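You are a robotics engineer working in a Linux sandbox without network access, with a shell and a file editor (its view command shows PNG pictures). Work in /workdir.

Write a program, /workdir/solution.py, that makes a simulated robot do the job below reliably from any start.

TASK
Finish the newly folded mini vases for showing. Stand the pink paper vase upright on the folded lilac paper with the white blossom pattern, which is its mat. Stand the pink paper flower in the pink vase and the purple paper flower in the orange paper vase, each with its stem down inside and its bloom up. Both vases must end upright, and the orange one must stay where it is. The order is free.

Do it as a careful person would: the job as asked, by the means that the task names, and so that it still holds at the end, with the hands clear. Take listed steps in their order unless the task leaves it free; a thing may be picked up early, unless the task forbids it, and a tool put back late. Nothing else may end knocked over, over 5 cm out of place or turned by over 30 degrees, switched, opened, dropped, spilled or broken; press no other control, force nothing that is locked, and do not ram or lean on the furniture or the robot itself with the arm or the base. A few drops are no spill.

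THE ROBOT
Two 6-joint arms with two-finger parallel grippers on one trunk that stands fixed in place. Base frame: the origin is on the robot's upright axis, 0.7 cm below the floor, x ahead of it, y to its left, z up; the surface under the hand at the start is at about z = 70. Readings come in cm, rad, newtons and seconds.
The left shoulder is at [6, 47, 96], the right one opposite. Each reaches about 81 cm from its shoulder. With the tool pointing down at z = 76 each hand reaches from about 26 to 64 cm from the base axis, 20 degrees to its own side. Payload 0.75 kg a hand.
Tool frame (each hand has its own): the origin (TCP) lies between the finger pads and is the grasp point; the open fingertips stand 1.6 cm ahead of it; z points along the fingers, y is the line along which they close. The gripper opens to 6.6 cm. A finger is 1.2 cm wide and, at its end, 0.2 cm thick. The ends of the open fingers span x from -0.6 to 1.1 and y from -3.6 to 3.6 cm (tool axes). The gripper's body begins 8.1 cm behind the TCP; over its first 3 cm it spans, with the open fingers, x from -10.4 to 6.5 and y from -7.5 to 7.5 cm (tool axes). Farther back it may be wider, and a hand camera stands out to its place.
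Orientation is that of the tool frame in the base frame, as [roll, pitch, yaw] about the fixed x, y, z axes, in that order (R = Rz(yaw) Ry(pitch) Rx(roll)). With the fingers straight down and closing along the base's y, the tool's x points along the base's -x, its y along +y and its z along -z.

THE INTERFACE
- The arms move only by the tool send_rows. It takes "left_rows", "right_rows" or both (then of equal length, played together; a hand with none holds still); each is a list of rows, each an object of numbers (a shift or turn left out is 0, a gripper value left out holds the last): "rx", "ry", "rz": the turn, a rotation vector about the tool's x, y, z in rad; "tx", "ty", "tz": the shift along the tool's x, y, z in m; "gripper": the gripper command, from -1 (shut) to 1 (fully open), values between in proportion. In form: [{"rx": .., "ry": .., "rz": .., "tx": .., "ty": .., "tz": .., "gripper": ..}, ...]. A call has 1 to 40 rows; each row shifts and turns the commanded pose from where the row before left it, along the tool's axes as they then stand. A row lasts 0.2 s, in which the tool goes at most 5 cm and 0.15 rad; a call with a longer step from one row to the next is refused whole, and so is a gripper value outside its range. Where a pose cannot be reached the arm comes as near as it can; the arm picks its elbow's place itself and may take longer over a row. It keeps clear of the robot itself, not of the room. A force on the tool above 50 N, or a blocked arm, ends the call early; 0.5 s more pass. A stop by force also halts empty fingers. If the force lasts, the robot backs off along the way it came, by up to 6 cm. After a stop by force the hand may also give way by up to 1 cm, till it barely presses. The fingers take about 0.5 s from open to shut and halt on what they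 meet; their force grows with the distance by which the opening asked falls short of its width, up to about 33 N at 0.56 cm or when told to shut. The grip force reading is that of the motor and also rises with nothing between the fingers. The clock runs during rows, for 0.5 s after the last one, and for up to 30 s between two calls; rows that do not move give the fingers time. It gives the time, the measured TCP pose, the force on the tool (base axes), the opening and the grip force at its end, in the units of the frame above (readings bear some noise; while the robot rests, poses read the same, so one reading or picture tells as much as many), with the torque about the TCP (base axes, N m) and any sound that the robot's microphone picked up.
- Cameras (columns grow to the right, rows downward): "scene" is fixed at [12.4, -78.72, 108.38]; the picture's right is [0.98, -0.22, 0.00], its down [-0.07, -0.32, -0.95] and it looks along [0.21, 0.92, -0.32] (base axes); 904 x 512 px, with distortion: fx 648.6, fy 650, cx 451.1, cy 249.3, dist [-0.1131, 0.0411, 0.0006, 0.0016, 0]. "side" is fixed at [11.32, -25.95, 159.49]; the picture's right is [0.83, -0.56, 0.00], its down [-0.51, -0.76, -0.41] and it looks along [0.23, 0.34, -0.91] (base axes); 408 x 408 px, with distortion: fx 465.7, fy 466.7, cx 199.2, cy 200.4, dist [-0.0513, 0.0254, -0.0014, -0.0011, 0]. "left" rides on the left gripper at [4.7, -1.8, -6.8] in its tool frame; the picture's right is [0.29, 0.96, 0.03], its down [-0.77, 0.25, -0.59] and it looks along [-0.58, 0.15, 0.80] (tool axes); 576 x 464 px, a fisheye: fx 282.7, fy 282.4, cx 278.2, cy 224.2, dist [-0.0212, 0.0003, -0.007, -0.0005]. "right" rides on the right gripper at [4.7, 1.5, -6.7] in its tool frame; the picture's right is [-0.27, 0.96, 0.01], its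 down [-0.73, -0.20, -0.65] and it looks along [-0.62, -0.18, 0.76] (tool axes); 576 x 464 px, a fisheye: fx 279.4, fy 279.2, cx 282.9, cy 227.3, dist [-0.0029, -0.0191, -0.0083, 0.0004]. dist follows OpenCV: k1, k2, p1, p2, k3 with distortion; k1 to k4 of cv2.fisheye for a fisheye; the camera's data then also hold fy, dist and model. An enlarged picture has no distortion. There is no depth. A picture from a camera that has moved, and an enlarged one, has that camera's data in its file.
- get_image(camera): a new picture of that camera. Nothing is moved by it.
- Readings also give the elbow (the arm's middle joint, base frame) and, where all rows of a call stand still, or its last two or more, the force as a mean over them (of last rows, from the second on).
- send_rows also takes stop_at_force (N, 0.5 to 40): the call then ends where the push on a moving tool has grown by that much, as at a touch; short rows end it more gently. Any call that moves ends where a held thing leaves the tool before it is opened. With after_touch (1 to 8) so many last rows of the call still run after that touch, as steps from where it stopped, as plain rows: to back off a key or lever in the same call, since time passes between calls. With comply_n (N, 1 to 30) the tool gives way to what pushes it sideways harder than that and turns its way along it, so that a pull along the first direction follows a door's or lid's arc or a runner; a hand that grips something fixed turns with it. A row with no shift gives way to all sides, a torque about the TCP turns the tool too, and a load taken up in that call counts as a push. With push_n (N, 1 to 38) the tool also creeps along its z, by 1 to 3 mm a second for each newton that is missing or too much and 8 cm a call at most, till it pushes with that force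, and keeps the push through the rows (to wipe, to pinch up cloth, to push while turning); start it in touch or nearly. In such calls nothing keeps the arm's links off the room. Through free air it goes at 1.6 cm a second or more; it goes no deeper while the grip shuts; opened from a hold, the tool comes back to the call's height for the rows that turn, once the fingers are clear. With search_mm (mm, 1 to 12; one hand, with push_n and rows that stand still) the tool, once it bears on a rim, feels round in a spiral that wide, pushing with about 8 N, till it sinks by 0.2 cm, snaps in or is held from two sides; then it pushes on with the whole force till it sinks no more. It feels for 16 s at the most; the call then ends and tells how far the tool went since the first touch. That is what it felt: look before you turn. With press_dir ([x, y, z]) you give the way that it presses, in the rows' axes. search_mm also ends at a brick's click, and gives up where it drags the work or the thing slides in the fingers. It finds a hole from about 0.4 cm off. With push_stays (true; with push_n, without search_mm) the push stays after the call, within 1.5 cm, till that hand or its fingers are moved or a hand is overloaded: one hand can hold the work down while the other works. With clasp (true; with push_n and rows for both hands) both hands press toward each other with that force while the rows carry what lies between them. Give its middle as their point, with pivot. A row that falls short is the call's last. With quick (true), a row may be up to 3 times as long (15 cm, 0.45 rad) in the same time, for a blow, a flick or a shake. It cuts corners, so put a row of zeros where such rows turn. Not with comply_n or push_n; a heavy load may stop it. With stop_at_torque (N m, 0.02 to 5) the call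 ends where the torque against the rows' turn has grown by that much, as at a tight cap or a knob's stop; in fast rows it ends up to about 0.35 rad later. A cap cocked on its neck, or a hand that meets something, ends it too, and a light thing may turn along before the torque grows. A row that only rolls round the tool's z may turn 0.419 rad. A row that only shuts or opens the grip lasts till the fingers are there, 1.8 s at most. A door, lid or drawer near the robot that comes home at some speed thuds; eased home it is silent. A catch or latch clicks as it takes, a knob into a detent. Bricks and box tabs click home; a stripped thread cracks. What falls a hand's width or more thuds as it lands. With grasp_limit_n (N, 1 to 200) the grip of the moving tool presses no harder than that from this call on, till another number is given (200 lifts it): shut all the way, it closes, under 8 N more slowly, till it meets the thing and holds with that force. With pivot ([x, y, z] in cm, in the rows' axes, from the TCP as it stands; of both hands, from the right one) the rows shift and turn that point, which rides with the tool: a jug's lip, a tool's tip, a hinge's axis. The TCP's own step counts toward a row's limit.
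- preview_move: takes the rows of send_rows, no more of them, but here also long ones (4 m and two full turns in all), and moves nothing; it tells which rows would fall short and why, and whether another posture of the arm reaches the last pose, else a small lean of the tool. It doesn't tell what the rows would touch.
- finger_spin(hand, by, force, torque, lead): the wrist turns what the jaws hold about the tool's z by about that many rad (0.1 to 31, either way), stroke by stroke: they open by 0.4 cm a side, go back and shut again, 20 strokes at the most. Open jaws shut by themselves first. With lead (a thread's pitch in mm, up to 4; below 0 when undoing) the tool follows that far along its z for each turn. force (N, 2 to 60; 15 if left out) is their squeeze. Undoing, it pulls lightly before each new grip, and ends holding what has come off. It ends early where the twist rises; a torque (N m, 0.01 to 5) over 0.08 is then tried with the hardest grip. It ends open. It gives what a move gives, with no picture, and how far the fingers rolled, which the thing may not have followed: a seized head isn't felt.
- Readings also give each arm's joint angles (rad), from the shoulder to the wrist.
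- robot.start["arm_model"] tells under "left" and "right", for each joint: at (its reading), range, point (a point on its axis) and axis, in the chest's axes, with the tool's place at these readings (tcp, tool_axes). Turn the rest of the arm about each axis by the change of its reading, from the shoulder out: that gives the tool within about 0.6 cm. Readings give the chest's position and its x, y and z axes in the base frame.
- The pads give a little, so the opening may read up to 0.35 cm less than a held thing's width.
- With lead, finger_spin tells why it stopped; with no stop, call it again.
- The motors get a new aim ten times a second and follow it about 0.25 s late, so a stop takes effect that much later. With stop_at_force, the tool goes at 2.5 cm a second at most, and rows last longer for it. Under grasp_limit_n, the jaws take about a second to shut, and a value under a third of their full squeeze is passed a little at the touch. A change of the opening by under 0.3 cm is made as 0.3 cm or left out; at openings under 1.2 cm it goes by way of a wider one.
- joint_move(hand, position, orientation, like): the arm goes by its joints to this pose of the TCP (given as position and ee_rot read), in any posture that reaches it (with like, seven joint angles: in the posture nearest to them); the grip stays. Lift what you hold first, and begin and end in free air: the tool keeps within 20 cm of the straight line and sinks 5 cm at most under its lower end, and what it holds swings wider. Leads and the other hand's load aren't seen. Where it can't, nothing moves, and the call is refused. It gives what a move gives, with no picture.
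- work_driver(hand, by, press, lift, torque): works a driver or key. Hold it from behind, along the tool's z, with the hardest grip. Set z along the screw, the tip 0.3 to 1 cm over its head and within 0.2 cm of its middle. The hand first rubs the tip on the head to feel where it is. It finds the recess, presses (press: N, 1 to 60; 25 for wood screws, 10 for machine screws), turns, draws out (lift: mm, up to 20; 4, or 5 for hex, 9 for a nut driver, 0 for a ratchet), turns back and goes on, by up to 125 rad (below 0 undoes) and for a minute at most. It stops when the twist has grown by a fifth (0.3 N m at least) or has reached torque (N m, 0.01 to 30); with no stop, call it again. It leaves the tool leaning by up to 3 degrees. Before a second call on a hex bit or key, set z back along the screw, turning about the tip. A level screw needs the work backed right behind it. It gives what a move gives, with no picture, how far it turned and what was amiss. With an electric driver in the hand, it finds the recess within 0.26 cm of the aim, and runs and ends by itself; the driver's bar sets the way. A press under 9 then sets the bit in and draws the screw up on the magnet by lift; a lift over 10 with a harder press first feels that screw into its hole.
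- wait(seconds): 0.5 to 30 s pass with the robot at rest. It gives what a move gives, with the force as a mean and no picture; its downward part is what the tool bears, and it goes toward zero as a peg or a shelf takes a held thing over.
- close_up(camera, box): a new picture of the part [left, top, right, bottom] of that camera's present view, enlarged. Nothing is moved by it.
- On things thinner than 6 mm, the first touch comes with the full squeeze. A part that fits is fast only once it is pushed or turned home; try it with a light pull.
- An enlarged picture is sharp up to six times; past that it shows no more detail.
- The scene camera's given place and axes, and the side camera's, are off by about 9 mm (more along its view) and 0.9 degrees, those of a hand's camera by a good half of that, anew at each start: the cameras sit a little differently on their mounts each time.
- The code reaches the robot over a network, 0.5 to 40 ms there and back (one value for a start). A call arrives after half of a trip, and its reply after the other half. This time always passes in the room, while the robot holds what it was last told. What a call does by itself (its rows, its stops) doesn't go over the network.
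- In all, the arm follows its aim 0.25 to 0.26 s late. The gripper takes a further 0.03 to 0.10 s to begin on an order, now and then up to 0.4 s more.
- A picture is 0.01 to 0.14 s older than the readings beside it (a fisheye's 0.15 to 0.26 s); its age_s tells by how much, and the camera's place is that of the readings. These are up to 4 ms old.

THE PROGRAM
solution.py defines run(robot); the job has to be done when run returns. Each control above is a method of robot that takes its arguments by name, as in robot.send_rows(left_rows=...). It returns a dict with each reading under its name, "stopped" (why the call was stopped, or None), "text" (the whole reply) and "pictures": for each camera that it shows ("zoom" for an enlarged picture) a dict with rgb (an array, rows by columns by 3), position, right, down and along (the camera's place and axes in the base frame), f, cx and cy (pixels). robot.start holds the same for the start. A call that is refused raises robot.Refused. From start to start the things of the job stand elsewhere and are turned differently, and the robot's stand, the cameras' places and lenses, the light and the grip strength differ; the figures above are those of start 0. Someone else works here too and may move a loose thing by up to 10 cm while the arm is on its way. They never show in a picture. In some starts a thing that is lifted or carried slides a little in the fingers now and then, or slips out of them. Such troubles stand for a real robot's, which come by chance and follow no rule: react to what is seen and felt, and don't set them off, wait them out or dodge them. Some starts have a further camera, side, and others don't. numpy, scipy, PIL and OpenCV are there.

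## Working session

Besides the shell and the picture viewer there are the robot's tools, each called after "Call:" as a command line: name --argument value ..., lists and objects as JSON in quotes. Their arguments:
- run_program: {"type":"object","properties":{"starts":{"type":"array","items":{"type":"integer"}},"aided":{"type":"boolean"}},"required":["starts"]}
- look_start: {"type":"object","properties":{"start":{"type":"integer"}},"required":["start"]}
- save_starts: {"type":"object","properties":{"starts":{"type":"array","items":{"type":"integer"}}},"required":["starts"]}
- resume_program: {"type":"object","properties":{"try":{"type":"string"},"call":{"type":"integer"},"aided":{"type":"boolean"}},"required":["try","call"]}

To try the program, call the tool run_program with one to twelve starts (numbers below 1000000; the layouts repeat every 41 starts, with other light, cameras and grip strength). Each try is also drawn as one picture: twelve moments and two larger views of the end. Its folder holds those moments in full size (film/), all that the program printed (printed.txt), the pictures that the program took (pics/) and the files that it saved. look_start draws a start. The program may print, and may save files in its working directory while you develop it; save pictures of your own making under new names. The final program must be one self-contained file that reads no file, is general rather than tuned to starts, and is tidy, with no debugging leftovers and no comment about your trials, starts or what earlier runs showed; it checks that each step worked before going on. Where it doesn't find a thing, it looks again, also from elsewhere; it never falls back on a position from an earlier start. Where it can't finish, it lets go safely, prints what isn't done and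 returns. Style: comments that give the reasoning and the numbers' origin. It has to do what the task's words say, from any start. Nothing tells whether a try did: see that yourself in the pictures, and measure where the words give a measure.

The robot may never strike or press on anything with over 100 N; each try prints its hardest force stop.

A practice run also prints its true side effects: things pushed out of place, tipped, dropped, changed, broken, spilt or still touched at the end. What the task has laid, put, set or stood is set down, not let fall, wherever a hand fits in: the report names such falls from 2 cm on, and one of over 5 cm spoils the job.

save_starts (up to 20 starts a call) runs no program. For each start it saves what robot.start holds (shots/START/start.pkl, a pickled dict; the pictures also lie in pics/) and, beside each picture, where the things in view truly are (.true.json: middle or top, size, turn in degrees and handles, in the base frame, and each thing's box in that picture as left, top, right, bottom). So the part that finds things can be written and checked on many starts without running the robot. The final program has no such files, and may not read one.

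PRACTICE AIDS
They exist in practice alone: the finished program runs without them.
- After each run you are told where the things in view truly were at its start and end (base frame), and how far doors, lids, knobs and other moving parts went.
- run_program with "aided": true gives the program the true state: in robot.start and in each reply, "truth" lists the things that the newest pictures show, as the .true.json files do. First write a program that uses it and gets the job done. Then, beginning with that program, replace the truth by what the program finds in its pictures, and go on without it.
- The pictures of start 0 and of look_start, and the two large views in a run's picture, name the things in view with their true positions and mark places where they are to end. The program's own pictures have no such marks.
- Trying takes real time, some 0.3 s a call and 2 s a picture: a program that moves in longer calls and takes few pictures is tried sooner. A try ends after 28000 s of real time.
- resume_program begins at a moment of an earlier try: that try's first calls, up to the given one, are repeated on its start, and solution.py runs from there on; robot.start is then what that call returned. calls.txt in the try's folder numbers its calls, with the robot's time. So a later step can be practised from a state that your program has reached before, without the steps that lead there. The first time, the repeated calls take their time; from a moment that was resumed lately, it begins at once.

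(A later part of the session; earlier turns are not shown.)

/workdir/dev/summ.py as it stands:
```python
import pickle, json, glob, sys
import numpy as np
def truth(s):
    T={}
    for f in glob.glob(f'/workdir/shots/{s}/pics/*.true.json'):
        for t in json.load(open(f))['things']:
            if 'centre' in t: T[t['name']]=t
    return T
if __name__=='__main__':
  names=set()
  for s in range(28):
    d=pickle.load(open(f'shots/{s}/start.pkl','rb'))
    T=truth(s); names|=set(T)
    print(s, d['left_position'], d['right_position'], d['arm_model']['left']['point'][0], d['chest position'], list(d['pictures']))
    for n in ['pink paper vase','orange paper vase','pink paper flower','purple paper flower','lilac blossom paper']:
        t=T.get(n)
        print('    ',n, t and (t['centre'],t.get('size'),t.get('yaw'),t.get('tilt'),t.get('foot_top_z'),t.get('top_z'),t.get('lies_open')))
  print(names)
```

View /workdir/pics/m_scene.png

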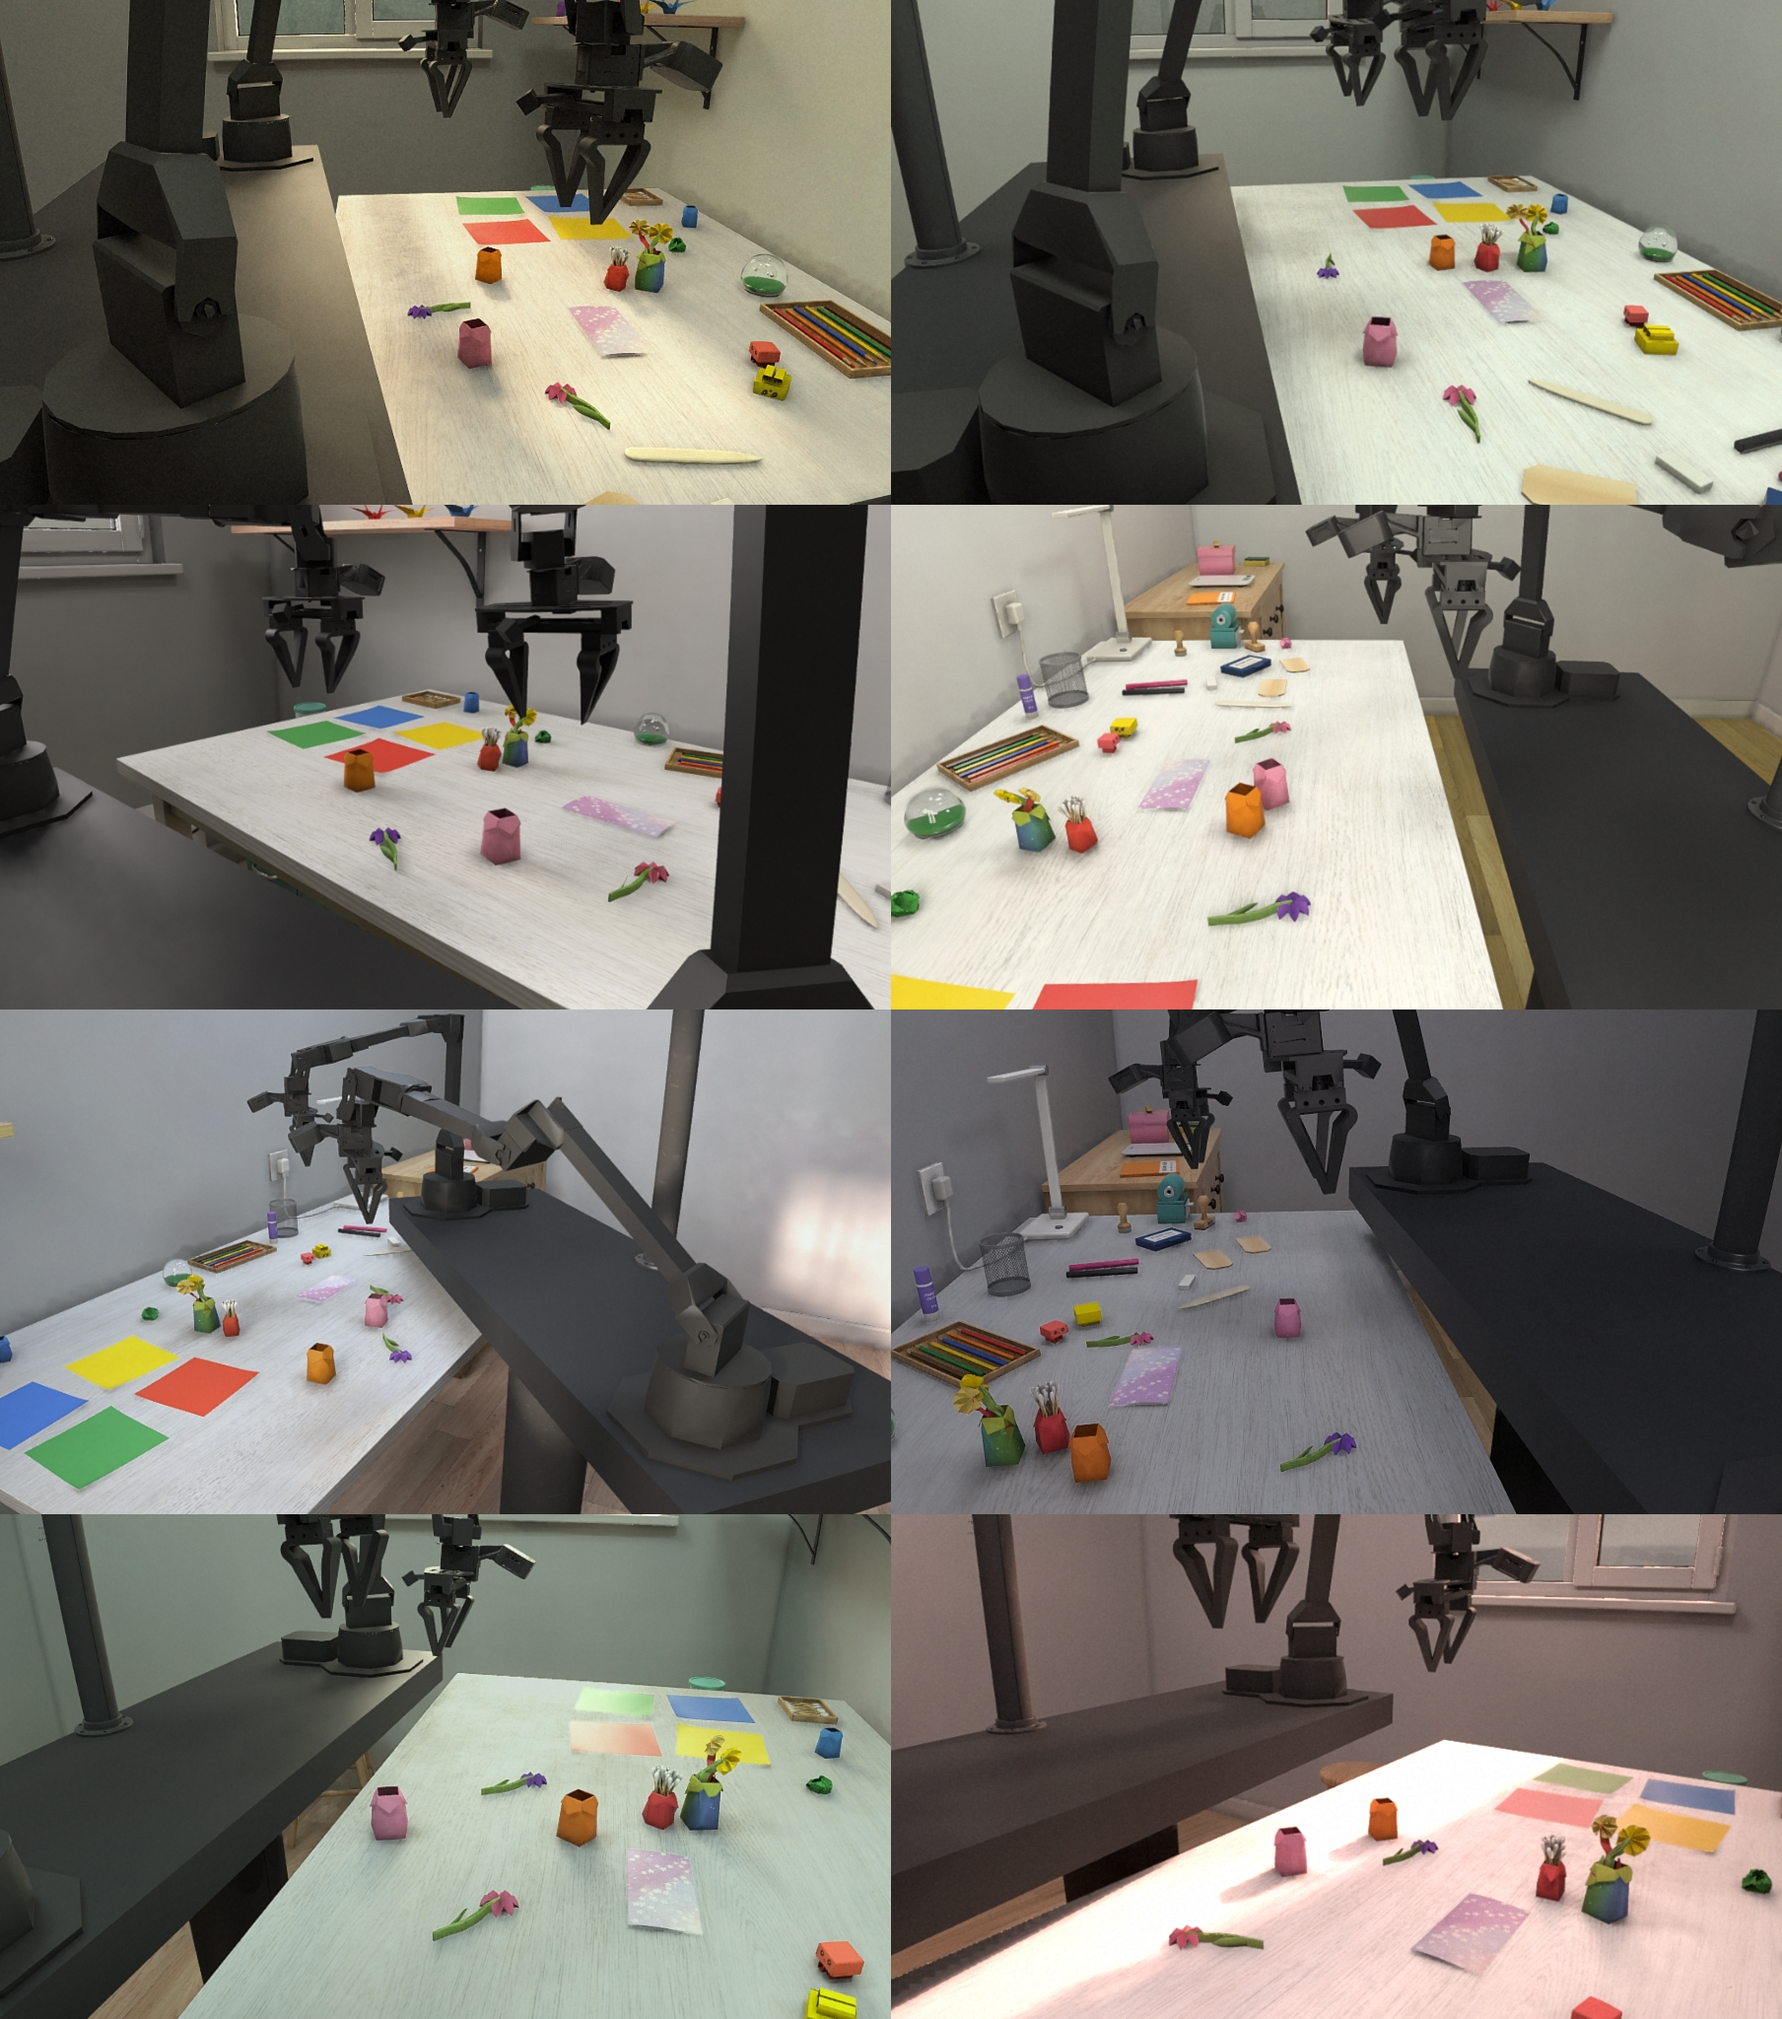

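View /workdir/pics/m_side.png

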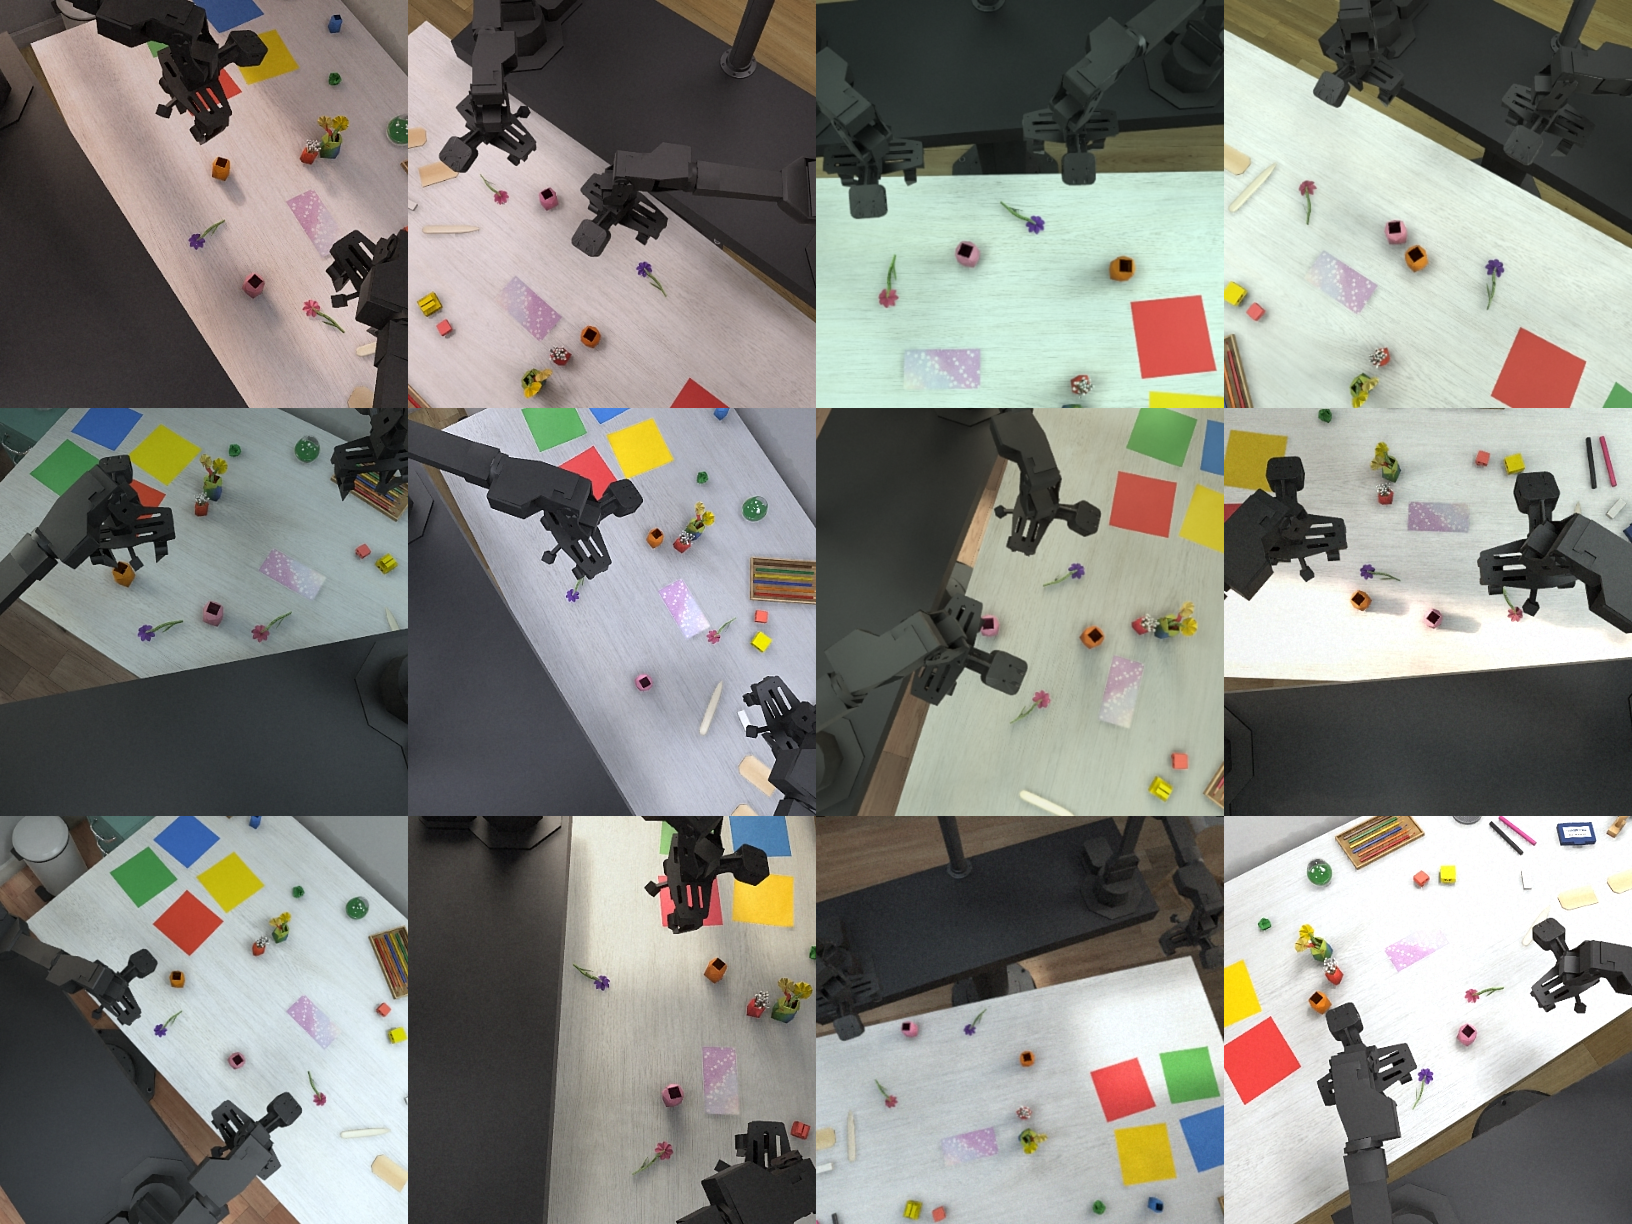

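Call:
save_starts --starts '[28,29,30,31,32,33,34,35,36,37,38,39,40,41,42,66,107]'

```text
shots/28: start.pkl, pics/000_scene.true.json, pics/000_right.true.json, pics/000_left.true.json, pics/000_side.true.json
shots/29: start.pkl, pics/000_scene.true.json, pics/000_right.true.json, pics/000_left.true.json, pics/000_side.true.json
shots/30: start.pkl, pics/000_scene.true.json, pics/000_right.true.json, pics/000_left.true.json, pics/000_side.true.json
shots/31: start.pkl, pics/000_scene.true.json, pics/000_right.true.json, pics/000_left.true.json, pics/000_side.true.json
shots/32: start.pkl, pics/000_scene.true.json, pics/000_right.true.json, pics/000_left.true.json, pics/000_side.true.json
shots/33: start.pkl, pics/000_scene.true.json, pics/000_right.true.json, pics/000_left.true.json, pics/000_side.true.json
shots/34: start.pkl, pics/000_scene.true.json, pics/000_right.true.json, pics/000_left.true.json, pics/000_side.true.json
shots/35: start.pkl, pics/000_scene.true.json, pics/000_right.true.json, pics/000_left.true.json, pics/000_side.true.json
shots/36: start.pkl, pics/000_scene.true.json, pics/000_right.true.json, pics/000_left.true.json, pics/000_side.true.json
shots/37: start.pkl, pics/000_scene.true.json, pics/000_right.true.json, pics/000_left.true.json, pics/000_side.true.json
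shots/38: start.pkl, pics/000_scene.true.json, pics/000_right.true.json, pics/000_left.true.json, pics/000_side.true.json
shots/39: start.pkl, pics/000_scene.true.json, pics/000_right.true.json, pics/000_left.true.json, pics/000_side.true.json
shots/40: start.pkl, pics/000_scene.true.json, pics/000_right.true.json, pics/000_left.true.json, pics/000_side.true.json
shots/41: start.pkl, pics/000_scene.true.json, pics/000_right.true.json, pics/000_left.true.json, pics/000_side.true.json
shots/42: start.pkl, pics/000_scene.true.json, pics/000_right.true.json, pics/000_left.true.json, pics/000_side.true.json
shots/66: start.pkl, pics/000_scene.true.json, pics/000_right.true.json, pics/000_left.true.json, pics/000_side.true.json
shots/107: start.pkl, pics/000_scene.true.json, pics/000_right.true.json, pics/000_left.true.json, pics/000_side.true.json
```

```bash
cd /workdir; cat > dev/s2.py <<'E'
from summ import *
for s in list(range(28,43))+[66,107]:
    d=pickle.load(open(f'/workdir/shots/{s}/start.pkl','rb'))
    T=truth(s)
    print(s, len(d['pictures']), end=' ')
    for n in ['pink paper vase','orange paper vase','pink paper flower','purple paper flower','lilac blossom paper']:
        t=T.get(n)
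        print(t and (t['centre'],t.get('yaw')), end=' ')
    print(T['pink paper vase']['size'])
E
python3 dev/s2.py
python3 -c "
from PIL import Image
import pickle
d=pickle.load(open('shots/25/start.pkl','rb'))['pictures']
M=Image.new('RGB',(1312,976))
M.paste(Image.fromarray(d['scene']['rgb']),(0,0));M.paste(Image.fromarray(d['side']['rgb']),(904,0));M.paste(Image.fromarray(d['left']['rgb']),(0,512));M.paste(Image.fromarray(d['right']['rgb']),(576,512))
M.save('pics/s25.png')
"
```

```text
28 4 ([33.6, -1.0, 71.3], -167.0) ([42.9, 8.9, 71.3], -58.0) ([26.6, -14.3, 69.2], 11.0) ([25.1, 9.5, 69.2], -22.0) ([51.7, -5.5, 68.8], None) [4.4, 4.4, 5.3]
29 4 ([39.2, -6.6, 72.0], -133.0) ([40.1, 13.1, 72.0], -118.0) ([34.9, -17.6, 69.9], 37.0) ([27.6, 7.7, 69.9], 177.0) ([51.1, 1.1, 69.6], None) [4.3, 4.3, 5.3]
30 4 ([45.4, 43.0, 82.9], -131.0) ([55.9, 55.1, 82.9], -164.0) ([60.7, 33.9, 80.4], -62.0) ([42.8, 57.0, 80.4], 173.0) ([68.2, 52.9, 79.9], None) [5.2, 5.2, 6.3]
31 4 ([53.5, 48.9, 79.8], -146.0) ([57.3, 61.4, 79.8], -141.0) ([56.1, 20.2, 77.5], -79.0) ([39.1, 56.1, 77.5], 178.0) ([69.1, 37.3, 77.1], None) [4.5, 4.5, 5.5]
32 4 ([35.4, -0.7, 75.7], 10.0) ([52.9, 23.9, 75.7], 19.0) ([45.1, -16.8, 73.4], -126.0) ([36.4, 21.7, 73.4], -53.0) ([50.6, 2.2, 73.0], None) [4.6, 4.6, 5.6]
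33 4 ([34.5, -1.5, 76.7], 46.0) ([41.3, 26.4, 76.7], -153.0) ([32.2, -14.3, 74.4], 178.0) ([38.9, 7.5, 74.4], -4.0) ([53.9, -6.5, 73.9], None) [4.8, 4.8, 5.8]
34 4 ([35.9, 10.8, 73.0], -94.0) ([48.4, 36.6, 73.0], 17.0) ([50.0, -2.2, 71.0], 108.0) ([34.2, 26.2, 71.0], -39.0) ([55.0, 11.4, 70.6], None) [4.2, 4.2, 5.1]
35 4 ([56.9, -20.4, 83.5], 50.0) ([63.0, 13.3, 83.5], 140.0) ([46.9, -41.3, 81.2], 159.0) ([35.5, -11.4, 81.2], -58.0) ([68.6, -19.1, 80.8], None) [4.7, 4.7, 5.7]
36 4 ([27.0, 0.2, 73.8], -28.0) ([36.9, 12.9, 73.8], -50.0) ([30.3, -11.6, 71.6], -119.0) ([36.6, 2.8, 71.6], 129.0) ([49.5, 4.8, 71.1], None) [4.7, 4.7, 5.7]
37 4 ([40.5, 7.2, 73.6], -12.0) ([36.4, 16.7, 73.6], 105.0) ([43.6, -12.8, 71.4], 159.0) ([21.8, 4.5, 71.4], -10.0) ([55.2, -0.7, 71.0], None) [4.5, 4.5, 5.5]
38 4 ([31.7, -15.9, 72.6], 61.0) ([47.3, -8.6, 72.6], -27.0) ([27.9, -26.7, 70.6], 75.0) ([30.3, 2.4, 70.6], 37.0) ([42.3, -26.2, 70.3], None) [4.0, 4.0, 4.9]
39 4 ([44.9, -18.1, 81.7], -135.0) ([54.8, 7.7, 81.7], -11.0) ([38.7, -41.5, 79.5], -13.0) ([45.7, -6.9, 79.5], -174.0) ([69.4, -18.8, 79.0], None) [4.7, 4.7, 5.7]
40 4 ([40.5, -21.7, 72.4], 46.0) ([31.8, -13.7, 72.4], 123.0) ([28.4, -25.7, 70.3], 4.0) ([23.9, -4.6, 70.3], 60.0) ([32.0, -36.7, 69.9], None) [4.4, 4.4, 5.4]
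41 4 ([32.0, -13.2, 72.5], 102.0) ([41.1, 11.0, 72.5], 36.0) ([39.9, -25.4, 70.5], 108.0) ([31.0, 1.0, 70.5], -175.0) ([51.5, -9.5, 70.2], None) [4.0, 4.0, 4.8]
42 4 ([32.7, -16.8, 74.6], -111.0) ([51.7, 11.2, 74.6], 7.0) ([38.5, -29.8, 72.5], 81.0) ([32.8, 14.3, 72.5], -105.0) ([55.5, -4.1, 72.1], None) [4.3, 4.3, 5.3]
66 4 ([24.4, -84.4, 79.2], -37.0) None ([10.2, -84.4, 77.0], -104.0) ([39.7, -72.5, 77.0], 14.0) ([31.2, -105.5, 76.6], None) [4.5, 4.5, 5.5]
107 4 ([24.4, -84.4, 79.2], -37.0) None ([10.2, -84.4, 77.0], -104.0) ([39.7, -72.5, 77.0], 14.0) ([31.2, -105.5, 76.6], None) [4.5, 4.5, 5.5]
```

View /workdir/pics/s25.png

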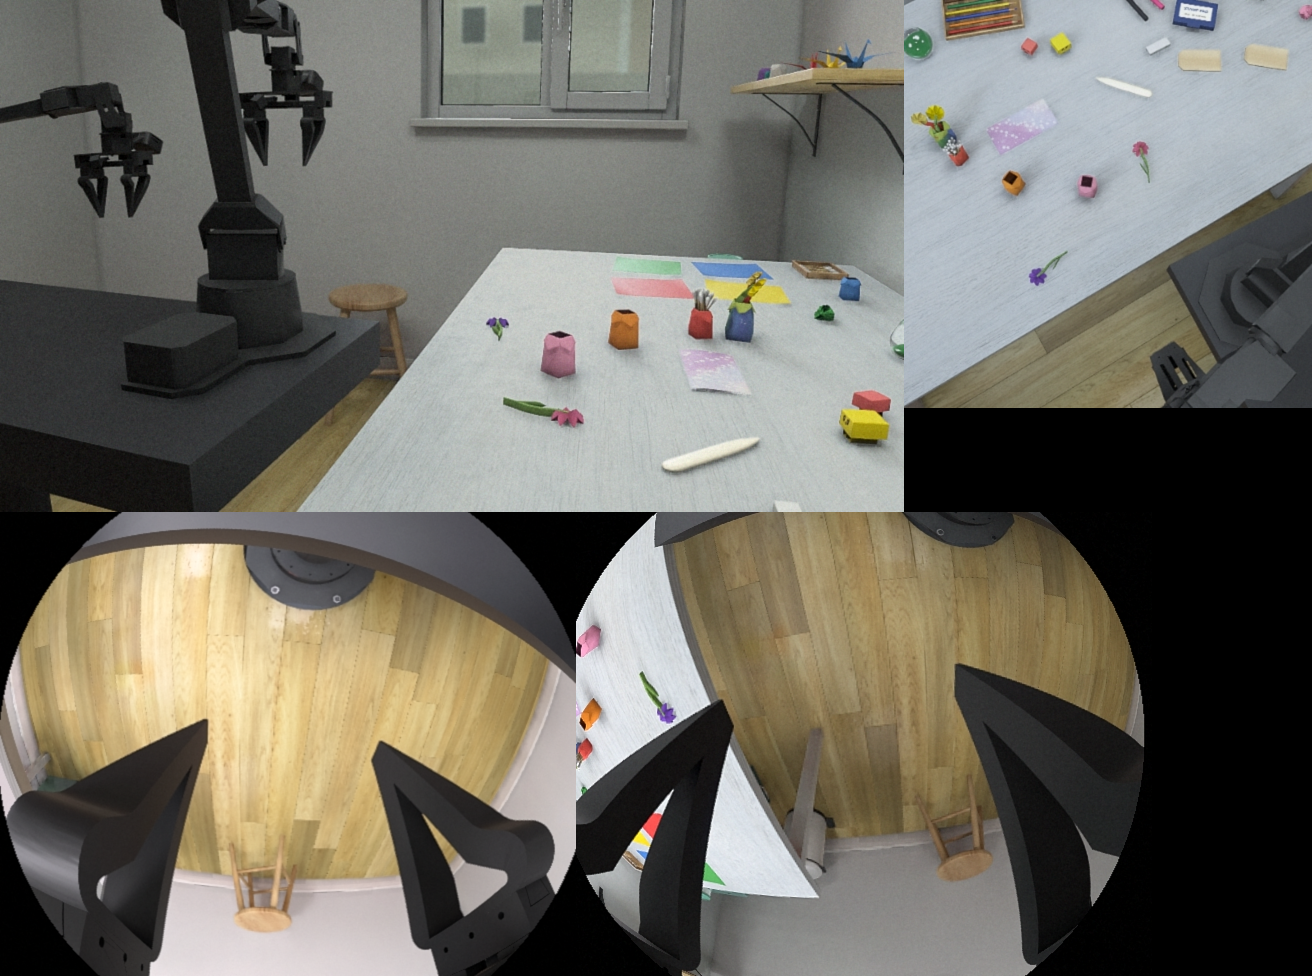

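```bash
cd /workdir; cat > dev/base0.py <<'E'
import numpy as np, cv2, pickle, time
from scipy.spatial.transform import Rotation as Rot
def project(p, X):
    X=np.atleast_2d(np.asarray(X,float))-p['position']
    x,y,z=X@p['right'],X@p['down'],X@p['along']
    m=p.get('model'); fy=p.get('fy',p['f'])
    if m=='fisheye':
        r=np.hypot(x,y)+1e-12; th=np.arctan2(r,z); k=p['dist']
        td=th*(1+k[0]*th**2+k[1]*th**4+k[2]*th**6+k[3]*th**8)
        a,b=x/r*td,y/r*td
    else:
        a,b=x/z,y/z
        if m=='radial':
            k1,k2,p1,p2,k3=p['dist']; r2=a*a+b*b; s=1+k1*r2+k2*r2**2+k3*r2**3
            a,b=a*s+2*p1*a*b+p2*(r2+2*a*a), b*s+p1*(r2+2*b*b)+2*p2*a*b
    return np.c_[p['cx']+p['f']*a,p['cy']+fy*b]
def pose(r,h): return np.array(r[h+'_position'],float), Rot.from_euler('xyz',r[h+'_ee_rot']).as_matrix()
def rows_to(p0,R0,p1,R1,step=3.0,ang=0.12,grip=None):
    rv=Rot.from_matrix(R0.T@R1).as_rotvec()
    n=max(1,int(np.ceil(max(np.linalg.norm(p1-p0)/step,np.linalg.norm(rv)/ang))))
    rows=[];R=R0
    for i in range(n):
        t=R.T@(p1-p0)/n/100
        row=dict(tx=t[0],ty=t[1],tz=t[2],rx=rv[0]/n,ry=rv[1]/n,rz=rv[2]/n)
        if grip is not None: row['gripper']=grip
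        rows.append({k:float(v) for k,v in row.items()}); R=R@Rot.from_rotvec(rv/n).as_matrix()
    return rows
E
cat dev/base0.py - > solution.py <<'E'
def run(robot):
    s=robot.start
    print(s.keys()); print(type(s['truth']), str(s['truth'])[:300])
    tr=s['truth']
    things=tr['things'] if isinstance(tr,dict) and 'things' in tr else tr
    T={t['name']:t for t in things if 'centre' in t}
    log=[]
    for n in ['pink paper vase','pink paper flower','purple paper flower','lilac blossom paper','orange paper vase']:
        for c in ('scene','side'):
            p=s['pictures'][c]; u=project(p,T[n]['centre'])[0]
            d=np.linalg.norm(p['position']-T[n]['centre']); h=p['f']*(4 if 'vase' in n else 7)/d
            t=time.time(); r=robot.close_up(camera=c,box=[float(u[0]-h),float(u[1]-h),float(u[0]+h),float(u[1]+h)])
            z=r['pictures']['zoom']; print(n,c,h,time.time()-t,{k:(v if k!='rgb' else v.shape) for k,v in z.items()}, list(r.keys()))
            log.append((n,c,dict(z)))
    print(r['text'])
    p,R=pose(s,'right')
    D=np.diag([-1.,1,-1])
    for q in ([40,-25,85],[40,-25,78],[40,-25,78],[40.2,-25,78],[40.4,-25,78],[40.6,-25,78],[40.6,-24.8,78],[40.6,-24.6,78],[40.6,-24.6,78.2],[40.6,-24.6,78.4],[40.6,-24.6,78.6],[40.6,-24.6,74],[40,-25,85],[32,-13,85],[32,-13,79],[32,-13,90]):
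        q=np.array(q,float); t=time.time()
        r=robot.send_rows(right_rows=rows_to(p,R,q,D)); p,R=q,D
        print(q,r['right_position'],r['right_ee_rot'],r['right_ft_force'],r['clock'],list(r['pictures']),round(time.time()-t,2))
        if q[2] in (74,79):
            r=robot.get_image(camera='right'); log.append(('hand','right',dict(r['pictures']['right'])))
            r=robot.close_up(camera='right',box=[150,50,430,330]); log.append(('handz','right',dict(r['pictures']['zoom'])))
            print({k:(v if k!='rgb' else v.shape) for k,v in log[-1][2].items()})
    print(r['text'])
    print(robot.preview_move(right_rows=[dict(tx=-0.5)]))
    pickle.dump(log,open('log.pkl','wb'))
E
```

```text
(no output)
```

Call:
run_program --starts '[0]' --aided true

```text
start 0: the program ran to its end; ended at 15 s after 31 calls; force stops 0; side effects: pink vase lies mostly off the cloth; picture: runs/004_start0/film.png
truly, at the start (base frame, cm): pink paper vase middle [32.0, -13.2, 72.5], turned 102.0 degrees; lilac blossom paper middle [51.5, -9.5, 70.2], its own corners [[55.6, -3.0, 70.1], [54.0, -16.8, 70.1], [54.0, -16.8, 70.1], [55.6, -3.0, 70.1]], 51% lying open; purple paper flower middle [31.0, 1.0, 70.5], turned -175.0 degrees; orange paper vase top [41.1, 11.0, 70.2], turned 36.0 degrees; pink paper flower middle [39.9, -25.4, 70.5], turned 108.0 degrees; pink paper vase top [32.0, -13.2, 70.2], turned 102.0 degrees; bone folder middle [46.7, -35.9, 70.3], turned -18.0 degrees; orange paper vase middle [41.1, 11.0, 72.5], turned 36.0 degrees; wooden plaque middle [36.9, -43.1, 70.2], turned -69.0 degrees; eraser middle [45.1, -44.9, 70.6], turned -86.0 degrees; yellow paper cube figure middle [62.2, -27.6, 71.2], turned 104.0 degrees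; cotton swab middle [58.3, 3.6, 73.3], turned -123.0 degrees; cotton swab middle [58.5, 3.5, 73.3], turned -4.0 degrees; black felt pen cap middle [57.1, -46.2, 70.6], turned -91.0 degrees; cotton swab middle [58.7, 2.9, 73.3], turned -31.0 degrees; cotton swab middle [59.0, 2.7, 73.7], turned -6.0 degrees
truly, at the end (base frame, cm): pink paper vase middle [32.0, -13.2, 72.5], turned 102.0 degrees; lilac blossom paper middle [51.5, -9.5, 70.2], its own corners [[55.6, -3.0, 70.1], [54.0, -16.8, 70.1], [54.0, -16.8, 70.1], [55.6, -3.0, 70.1]], 51% lying open; purple paper flower middle [31.0, 1.0, 70.5], turned -175.0 degrees; orange paper vase top [41.1, 11.0, 70.2], turned 36.0 degrees; pink paper flower middle [39.9, -25.4, 70.5], turned 108.0 degrees; pink paper vase top [32.0, -13.2, 70.2], turned 102.0 degrees; orange paper vase middle [41.1, 11.0, 72.5], turned 36.0 degrees; bone folder middle [46.7, -35.9, 70.3], turned -18.0 degrees; cotton swab middle [58.7, 2.9, 73.3], turned -31.0 degrees; cotton swab middle [59.0, 2.7, 73.7], turned -6.0 degrees; cotton swab middle [58.3, 3.6, 73.3], turned -123.0 degrees; cotton swab middle [58.5, 3.5, 73.3], turned -4.0 degrees; cotton swab middle [58.8, 3.0, 73.3], turned -75.0 degrees; wooden plaque middle [36.9, -43.1, 70.2], turned -69.0 degrees; cotton swab middle [59.3, 2.8, 73.2], turned -114.0 degrees; cotton swab middle [59.5, 3.2, 73.1], turned -49.0 degrees
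truly, parts that move: ink pad lid turns from 0 (shut) to 120 (open) degrees: -0 at the start, -0 to -0 on the way, -0 at the end
retched; short by 28.0 cm and 0.0 rad; no clear posture reaches the last pose from here)', 'right hand would fall short': 'row 1 (row 1: the arm is stretched; short by 28.0 cm and 0.0 rad; no clear posture reaches the last pose from here)', 'truth': [{'name': 'pink paper vase', 'centre': [32.0, -13.2, 72.5], 'size': [4.0, 4.0, 4.8], 'yaw': 102.0, 'tilt': 0, 'foot_top_z': [70.0, 74.9]}, {'name': 'lilac blossom paper', 'centre': [51.5, -9.5, 70.2], 'corners': [[54.0, -16.8, 70.1], [55.6, -3.0, 70.1], [48.7, -2.2, 70.2], [47.1, -16.0, 70.2]], 'top_z': 70.4, 'own_corners': [[55.6, -3.0, 70.1], [54.0, -16.8, 70.1], [54.0, -16.8, 70.1], [55.6, -3.0, 70.1]], 'lies_open': 0.51}, {'name': 'purple paper flower', 'centre': [31.0, 1.0, 70.5], 'size': [9.1, 3.4, 1.0], 'yaw': -175.0, 'tilt': 0, 'foot_top_z': [70.0, 71.1]}, {'name': 'orange paper vase', 'top': [41.1, 11.0, 70.2], 'size': [1.9, 1.9], 'yaw': 36.0}, {'name': 'pink paper flower', 'centre': [39.9, -25.4, 70.5], 'size': [9.1, 3.4, 1.0], 'yaw': 108.0, 'tilt': 0, 'foot_top_z': [70.0, 71.1]}, {'name': 'pink paper vase', 'top': [32.0, -13.2, 70.2], 'size': [1.9, 1.9], 'yaw': 102.0}, {'name': 'orange paper vase', 'centre': [41.1, 11.0, 72.5], 'size': [4.0, 4.0, 4.8], 'yaw': 36.0, 'tilt': 0, 'foot_top_z': [70.0, 74.9]}, {'name': 'bone folder', 'centre': [46.7, -35.9, 70.3], 'size': [12.6, 1.9, 0.6], 'yaw': -18.0, 'tilt': 0, 'foot_top_z': [70.0, 70.6]}, {'name': 'cotton swab', 'centre': [58.7, 2.9, 73.3], 'size': [0.4, 0.4, 6.4], 'yaw': -31.0, 'tilt': 14, 'foot_top_z': [70.2, 76.5]}, {'name': 'cotton swab', 'centre': [59.0, 2.7, 73.7], 'size': [0.4, 0.4, 6.4], 'yaw': -6.0, 'tilt': 12, 'foot_top_z': [70.5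, 76.9]}, {'name': 'cotton swab', 'centre': [58.3, 3.6, 73.3], 'size': [0.4, 0.4, 6.4], 'yaw': -123.0, 'tilt': 15, 'foot_top_z': [70.2, 76.4]}, {'name': 'cotton swab', 'centre': [58.5, 3.5, 73.3], 'size': [0.4, 0.4, 6.4], 'yaw': -4.0, 'tilt': 15, 'foot_top_z': [70.2, 76.5]}, {'name': 'cotton swab', 'centre': [58.8, 3.0, 73.3], 'size': [0.4, 0.4, 6.4], 'yaw': -75.0, 'tilt': 13, 'foot_top_z': [70.2, 76.5]}, {'name': 'wooden plaque', 'centre': [36.9, -43.1, 70.2], 'size': [9.2, 5.2, 0.4], 'yaw': -69.0, 'tilt': 0, 'foot_top_z': [70.0, 70.4]}, {'name': 'cotton swab', 'centre': [59.3, 2.8, 73.2], 'size': [0.4, 0.4, 6.4], 'yaw': -114.0, 'tilt': 20, 'foot_top_z': [70.2, 76.3]}, {'name': 'cotton swab', 'centre': [59.5, 3.2, 73.1], 'size': [0.4, 0.4, 6.4], 'yaw': -49.0, 'tilt': 27, 'foot_top_z': [70.1, 76.1]}], 'pictures': {}}
```

```bash
cd /workdir; ls runs/004_start0 runs/004_start0/pics | head -40; cut -c1-420 runs/004_start0/printed.txt | sed -n '1,4p;13,70p'; python3 -c "
import pickle
from PIL import Image
L=pickle.load(open('runs/004_start0/log.pkl','rb'))
M=Image.new('RGB',(2000,800))
for i,(n,c,z) in enumerate(L[:10]): M.paste(Image.fromarray(z['rgb']).resize((400,400),Image.LANCZOS),(400*(i//2),400*(i%2)))
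M.save('pics/a.png')
M=Image.new('RGB',(1500,750))
for i,(n,c,z) in enumerate(L[11::2]): M.paste(Image.fromarray(z['rgb']).resize((750,750),Image.LANCZOS),(750*i,0))
M.save('pics/b.png')
"
```

```text
runs/004_start0:
calls.txt
film
film.png
log.pkl
pics
printed.txt
solution.py

runs/004_start0/pics:
000_left.json
000_left.png
000_right.json
000_right.png
000_scene.json
000_scene.png
000_side.json
000_side.png
001_zoom.json
001_zoom.png
002_zoom.json
002_zoom.png
003_zoom.json
003_zoom.png
004_zoom.json
004_zoom.png
005_zoom.json
005_zoom.png
006_zoom.json
006_zoom.png
007_zoom.json
007_zoom.png
008_zoom.json
008_zoom.png
009_zoom.json
009_zoom.png
010_zoom.json
010_zoom.png
024_right.json
024_right.png
dict_keys(['stopped', 'text', 'clock', 'left_position', 'left_ee_rot', 'left_ft_force', 'left_wrist_torque', 'left_finger_gap', 'left_grip_force', 'left_joint angles', 'left_elbow', 'right_position', 'right_ee_rot', 'right_ft_force', 'right_wrist_torque', 'right_finger_gap', 'right_grip_force', 'right_joint angles', 'right_elbow', 'chest position', 'chest axes', 'truth', 'pictures', 'arm_model'])
<class 'list'> [{'name': 'pink paper vase', 'centre': [32.0, -13.2, 72.5], 'size': [4.0, 4.0, 4.8], 'yaw': 102.0, 'tilt': 0, 'foot_top_z': [70.0, 74.9]}, {'name': 'lilac blossom paper', 'centre': [51.5, -9.5, 70.2], 'corners': [[54.0, -16.8, 70.1], [55.6, -3.0, 70.1], [48.7, -2.2, 70.2], [47.1, -16.0, 70.2]], 'top
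pink paper vase scene 33.59335505690784 1.264439582824707 {'position': array([ 12.4 , -78.72, 108.38]), 'right': array([ 0.9755, -0.2201,  0.    ]), 'down': array([-0.0714, -0.3165, -0.9459]), 'along': array([ 0.2082,  0.9227, -0.3244]), 'f': 4921.4, 'cx': 147.8, 'cy': -507.0, 'age_s': 0.076, 'rgb': (513, 904, 3)} ['stopped', 'text', '7.59 times; it has an f, cx and cy of its own', 'truth', 'pictures']
pink paper vase side 20.624721235495795 0.33256983757019043 {'position': array([ 11.32, -25.95, 159.49]), 'right': array([ 0.829 , -0.5593,  0.    ]), 'down': array([-0.5094, -0.755 , -0.4128]), 'along': array([ 0.2309,  0.3422, -0.9108]), 'f': 4576.5, 'cx': -314.9, 'cy': -612.5, 'age_s': 0.069, 'rgb': (408, 408, 3)} ['stopped', 'text', '9.83 times; it has an f, cx and cy of its own', 'truth', 'pictures']
10.83 times; it has an f, cx and cy of its own
[ 40. -25.  85.] [39.87, -25.22, 85.48] [-3.14, -0.002, -3.138] [-11.2, -7.5, 2.5] 1.4 [] 0.74
[ 40. -25.  78.] [40.36, -24.86, 78.75] [3.137, 0.01, -3.14] [3.8, 2.4, 5.2] 2.5 [] 0.68
[ 40. -25.  78.] [40.39, -24.87, 78.7] [3.137, 0.01, -3.14] [3.8, 1.6, 5.2] 3.2 [] 0.49
[ 40.2 -25.   78. ] [40.31, -24.92, 78.47] [3.138, 0.005, -3.14] [-4.0, -3.0, 6.0] 3.9 [] 0.53
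[ 40.4 -25.   78. ] [40.33, -24.9, 78.37] [3.14, 0.005, -3.14] [-11.2, -7.0, 3.4] 4.6 [] 0.5
[ 40.6 -25.   78. ] [40.55, -24.89, 78.35] [3.138, 0.005, 3.142] [-12.3, -7.0, 3.0] 5.3 [] 0.48
[ 40.6 -24.8  78. ] [40.62, -24.85, 78.4] [3.138, 0.005, 3.142] [-12.1, -7.8, 3.6] 6.0 [] 0.79
[ 40.6 -24.6  78. ] [40.66, -24.71, 78.34] [3.138, 0.005, -3.14] [-12.3, -7.8, 3.7] 6.7 [] 0.49
[ 40.6 -24.6  78.2] [40.61, -24.67, 78.38] [-3.141, 0.002, -3.14] [-10.2, -7.1, 2.2] 7.5 [] 0.45
[ 40.6 -24.6  78.4] [40.56, -24.71, 78.4] [-3.14, -0.002, -3.14] [-10.1, -6.1, 0.6] 8.2 [] 0.48
[ 40.6 -24.6  78.6] [40.5, -24.75, 78.43] [-3.138, -0.005, -3.14] [-7.0, -5.4, -1.7] 8.9 [] 0.51
[ 40.6 -24.6  74. ] [40.6, -24.66, 74.53] [-3.14, -0.002, -3.138] [-10.3, -6.3, 7.0] 9.8 [] 0.69
{'position': array([ 35.98, -23.21,  81.29]), 'right': array([ 0.2686,  0.9632, -0.0119]), 'down': array([ 0.7342, -0.1967,  0.6498]), 'along': array([ 0.6236, -0.1834, -0.76  ]), 'f': 433.5, 'cx': 269.0, 'cy': 379.3, 'age_s': 0.221, 'rgb': (576, 576, 3)}
[ 40. -25.  85.] [39.64, -25.25, 83.72] [-3.124, -0.026, -3.138] [-0.3, -1.3, -8.4] 11.1 [] 0.86
[ 32. -13.  85.] [32.24, -13.26, 85.3] [3.141, 0.006, -3.14] [-9.7, -12.1, 0.2] 12.6 [] 1.33
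[ 32. -13.  79.] [32.37, -12.84, 79.83] [3.138, 0.01, -3.138] [2.7, 2.6, 4.7] 13.6 [] 0.64
{'position': array([ 27.65, -11.42,  86.51]), 'right': array([ 0.2684,  0.9633, -0.0039]), 'down': array([ 0.7268, -0.1999,  0.6571]), 'along': array([ 0.6322, -0.1792, -0.7538]), 'f': 433.5, 'cx': 269.0, 'cy': 379.3, 'age_s': 0.218, 'rgb': (576, 576, 3)}
[ 32. -13.  90.] [31.97, -13.41, 88.56] [-3.11, -0.016, -3.14] [0.2, -1.3, -9.0] 14.9 [] 0.94
clock: 14.9
left_position: [33.95, 10.06, 97.55]
left_ee_rot: [3.131, -0.007, -3.141]
left_ft_force: [2.0, -1.9, 1.1]
left_wrist_torque: [0.18, 0.01, 0.01]
left_finger_gap: 6.59
left_grip_force: 0.1
left_joint angles: [0.923, 0.387, 0.0, 1.318, 0.0, 1.45, 0.922]
left_elbow: [16.2, 33.61, 121.51]
right_position: [31.97, -13.41, 88.56]
right_ee_rot: [-3.11, -0.016, -3.14]
right_ft_force: [0.2, -1.3, -9.0]
right_wrist_torque: [0.28, -0.19, -0.01]
right_finger_gap: 6.59
right_grip_force: 0.1
right_joint angles: [0.916, 0.367, 0.0, 1.667, -0.007, 1.143, 0.916]
right_elbow: [15.91, -34.1, 121.89]
right joints allow a turn about the tool's z of: [2.094, -3.84]
chest position: [0.01, -0.0, 95.99]
chest axes: [[1.0, 0.0, 0.0], [0.0, 1.0, 0.0], [0.0, 0.0, 1.0]]
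{'stopped': None, 'text': 'right hand would fall short: row 1 (row 1: the arm is stretched; short by 28.0 cm and 0.0 rad; no clear posture reaches the last pose from here)', 'right hand would fall short': 'row 1 (row 1: the arm is stretched; short by 28.0 cm and 0.0 rad; no clear posture reaches the last pose from here)', 'truth': [{'name': 'pink paper vase', 'centre': [32.0, -13.2, 72.5], 'size': [4.0, 4.0, 4.8], 'y
```

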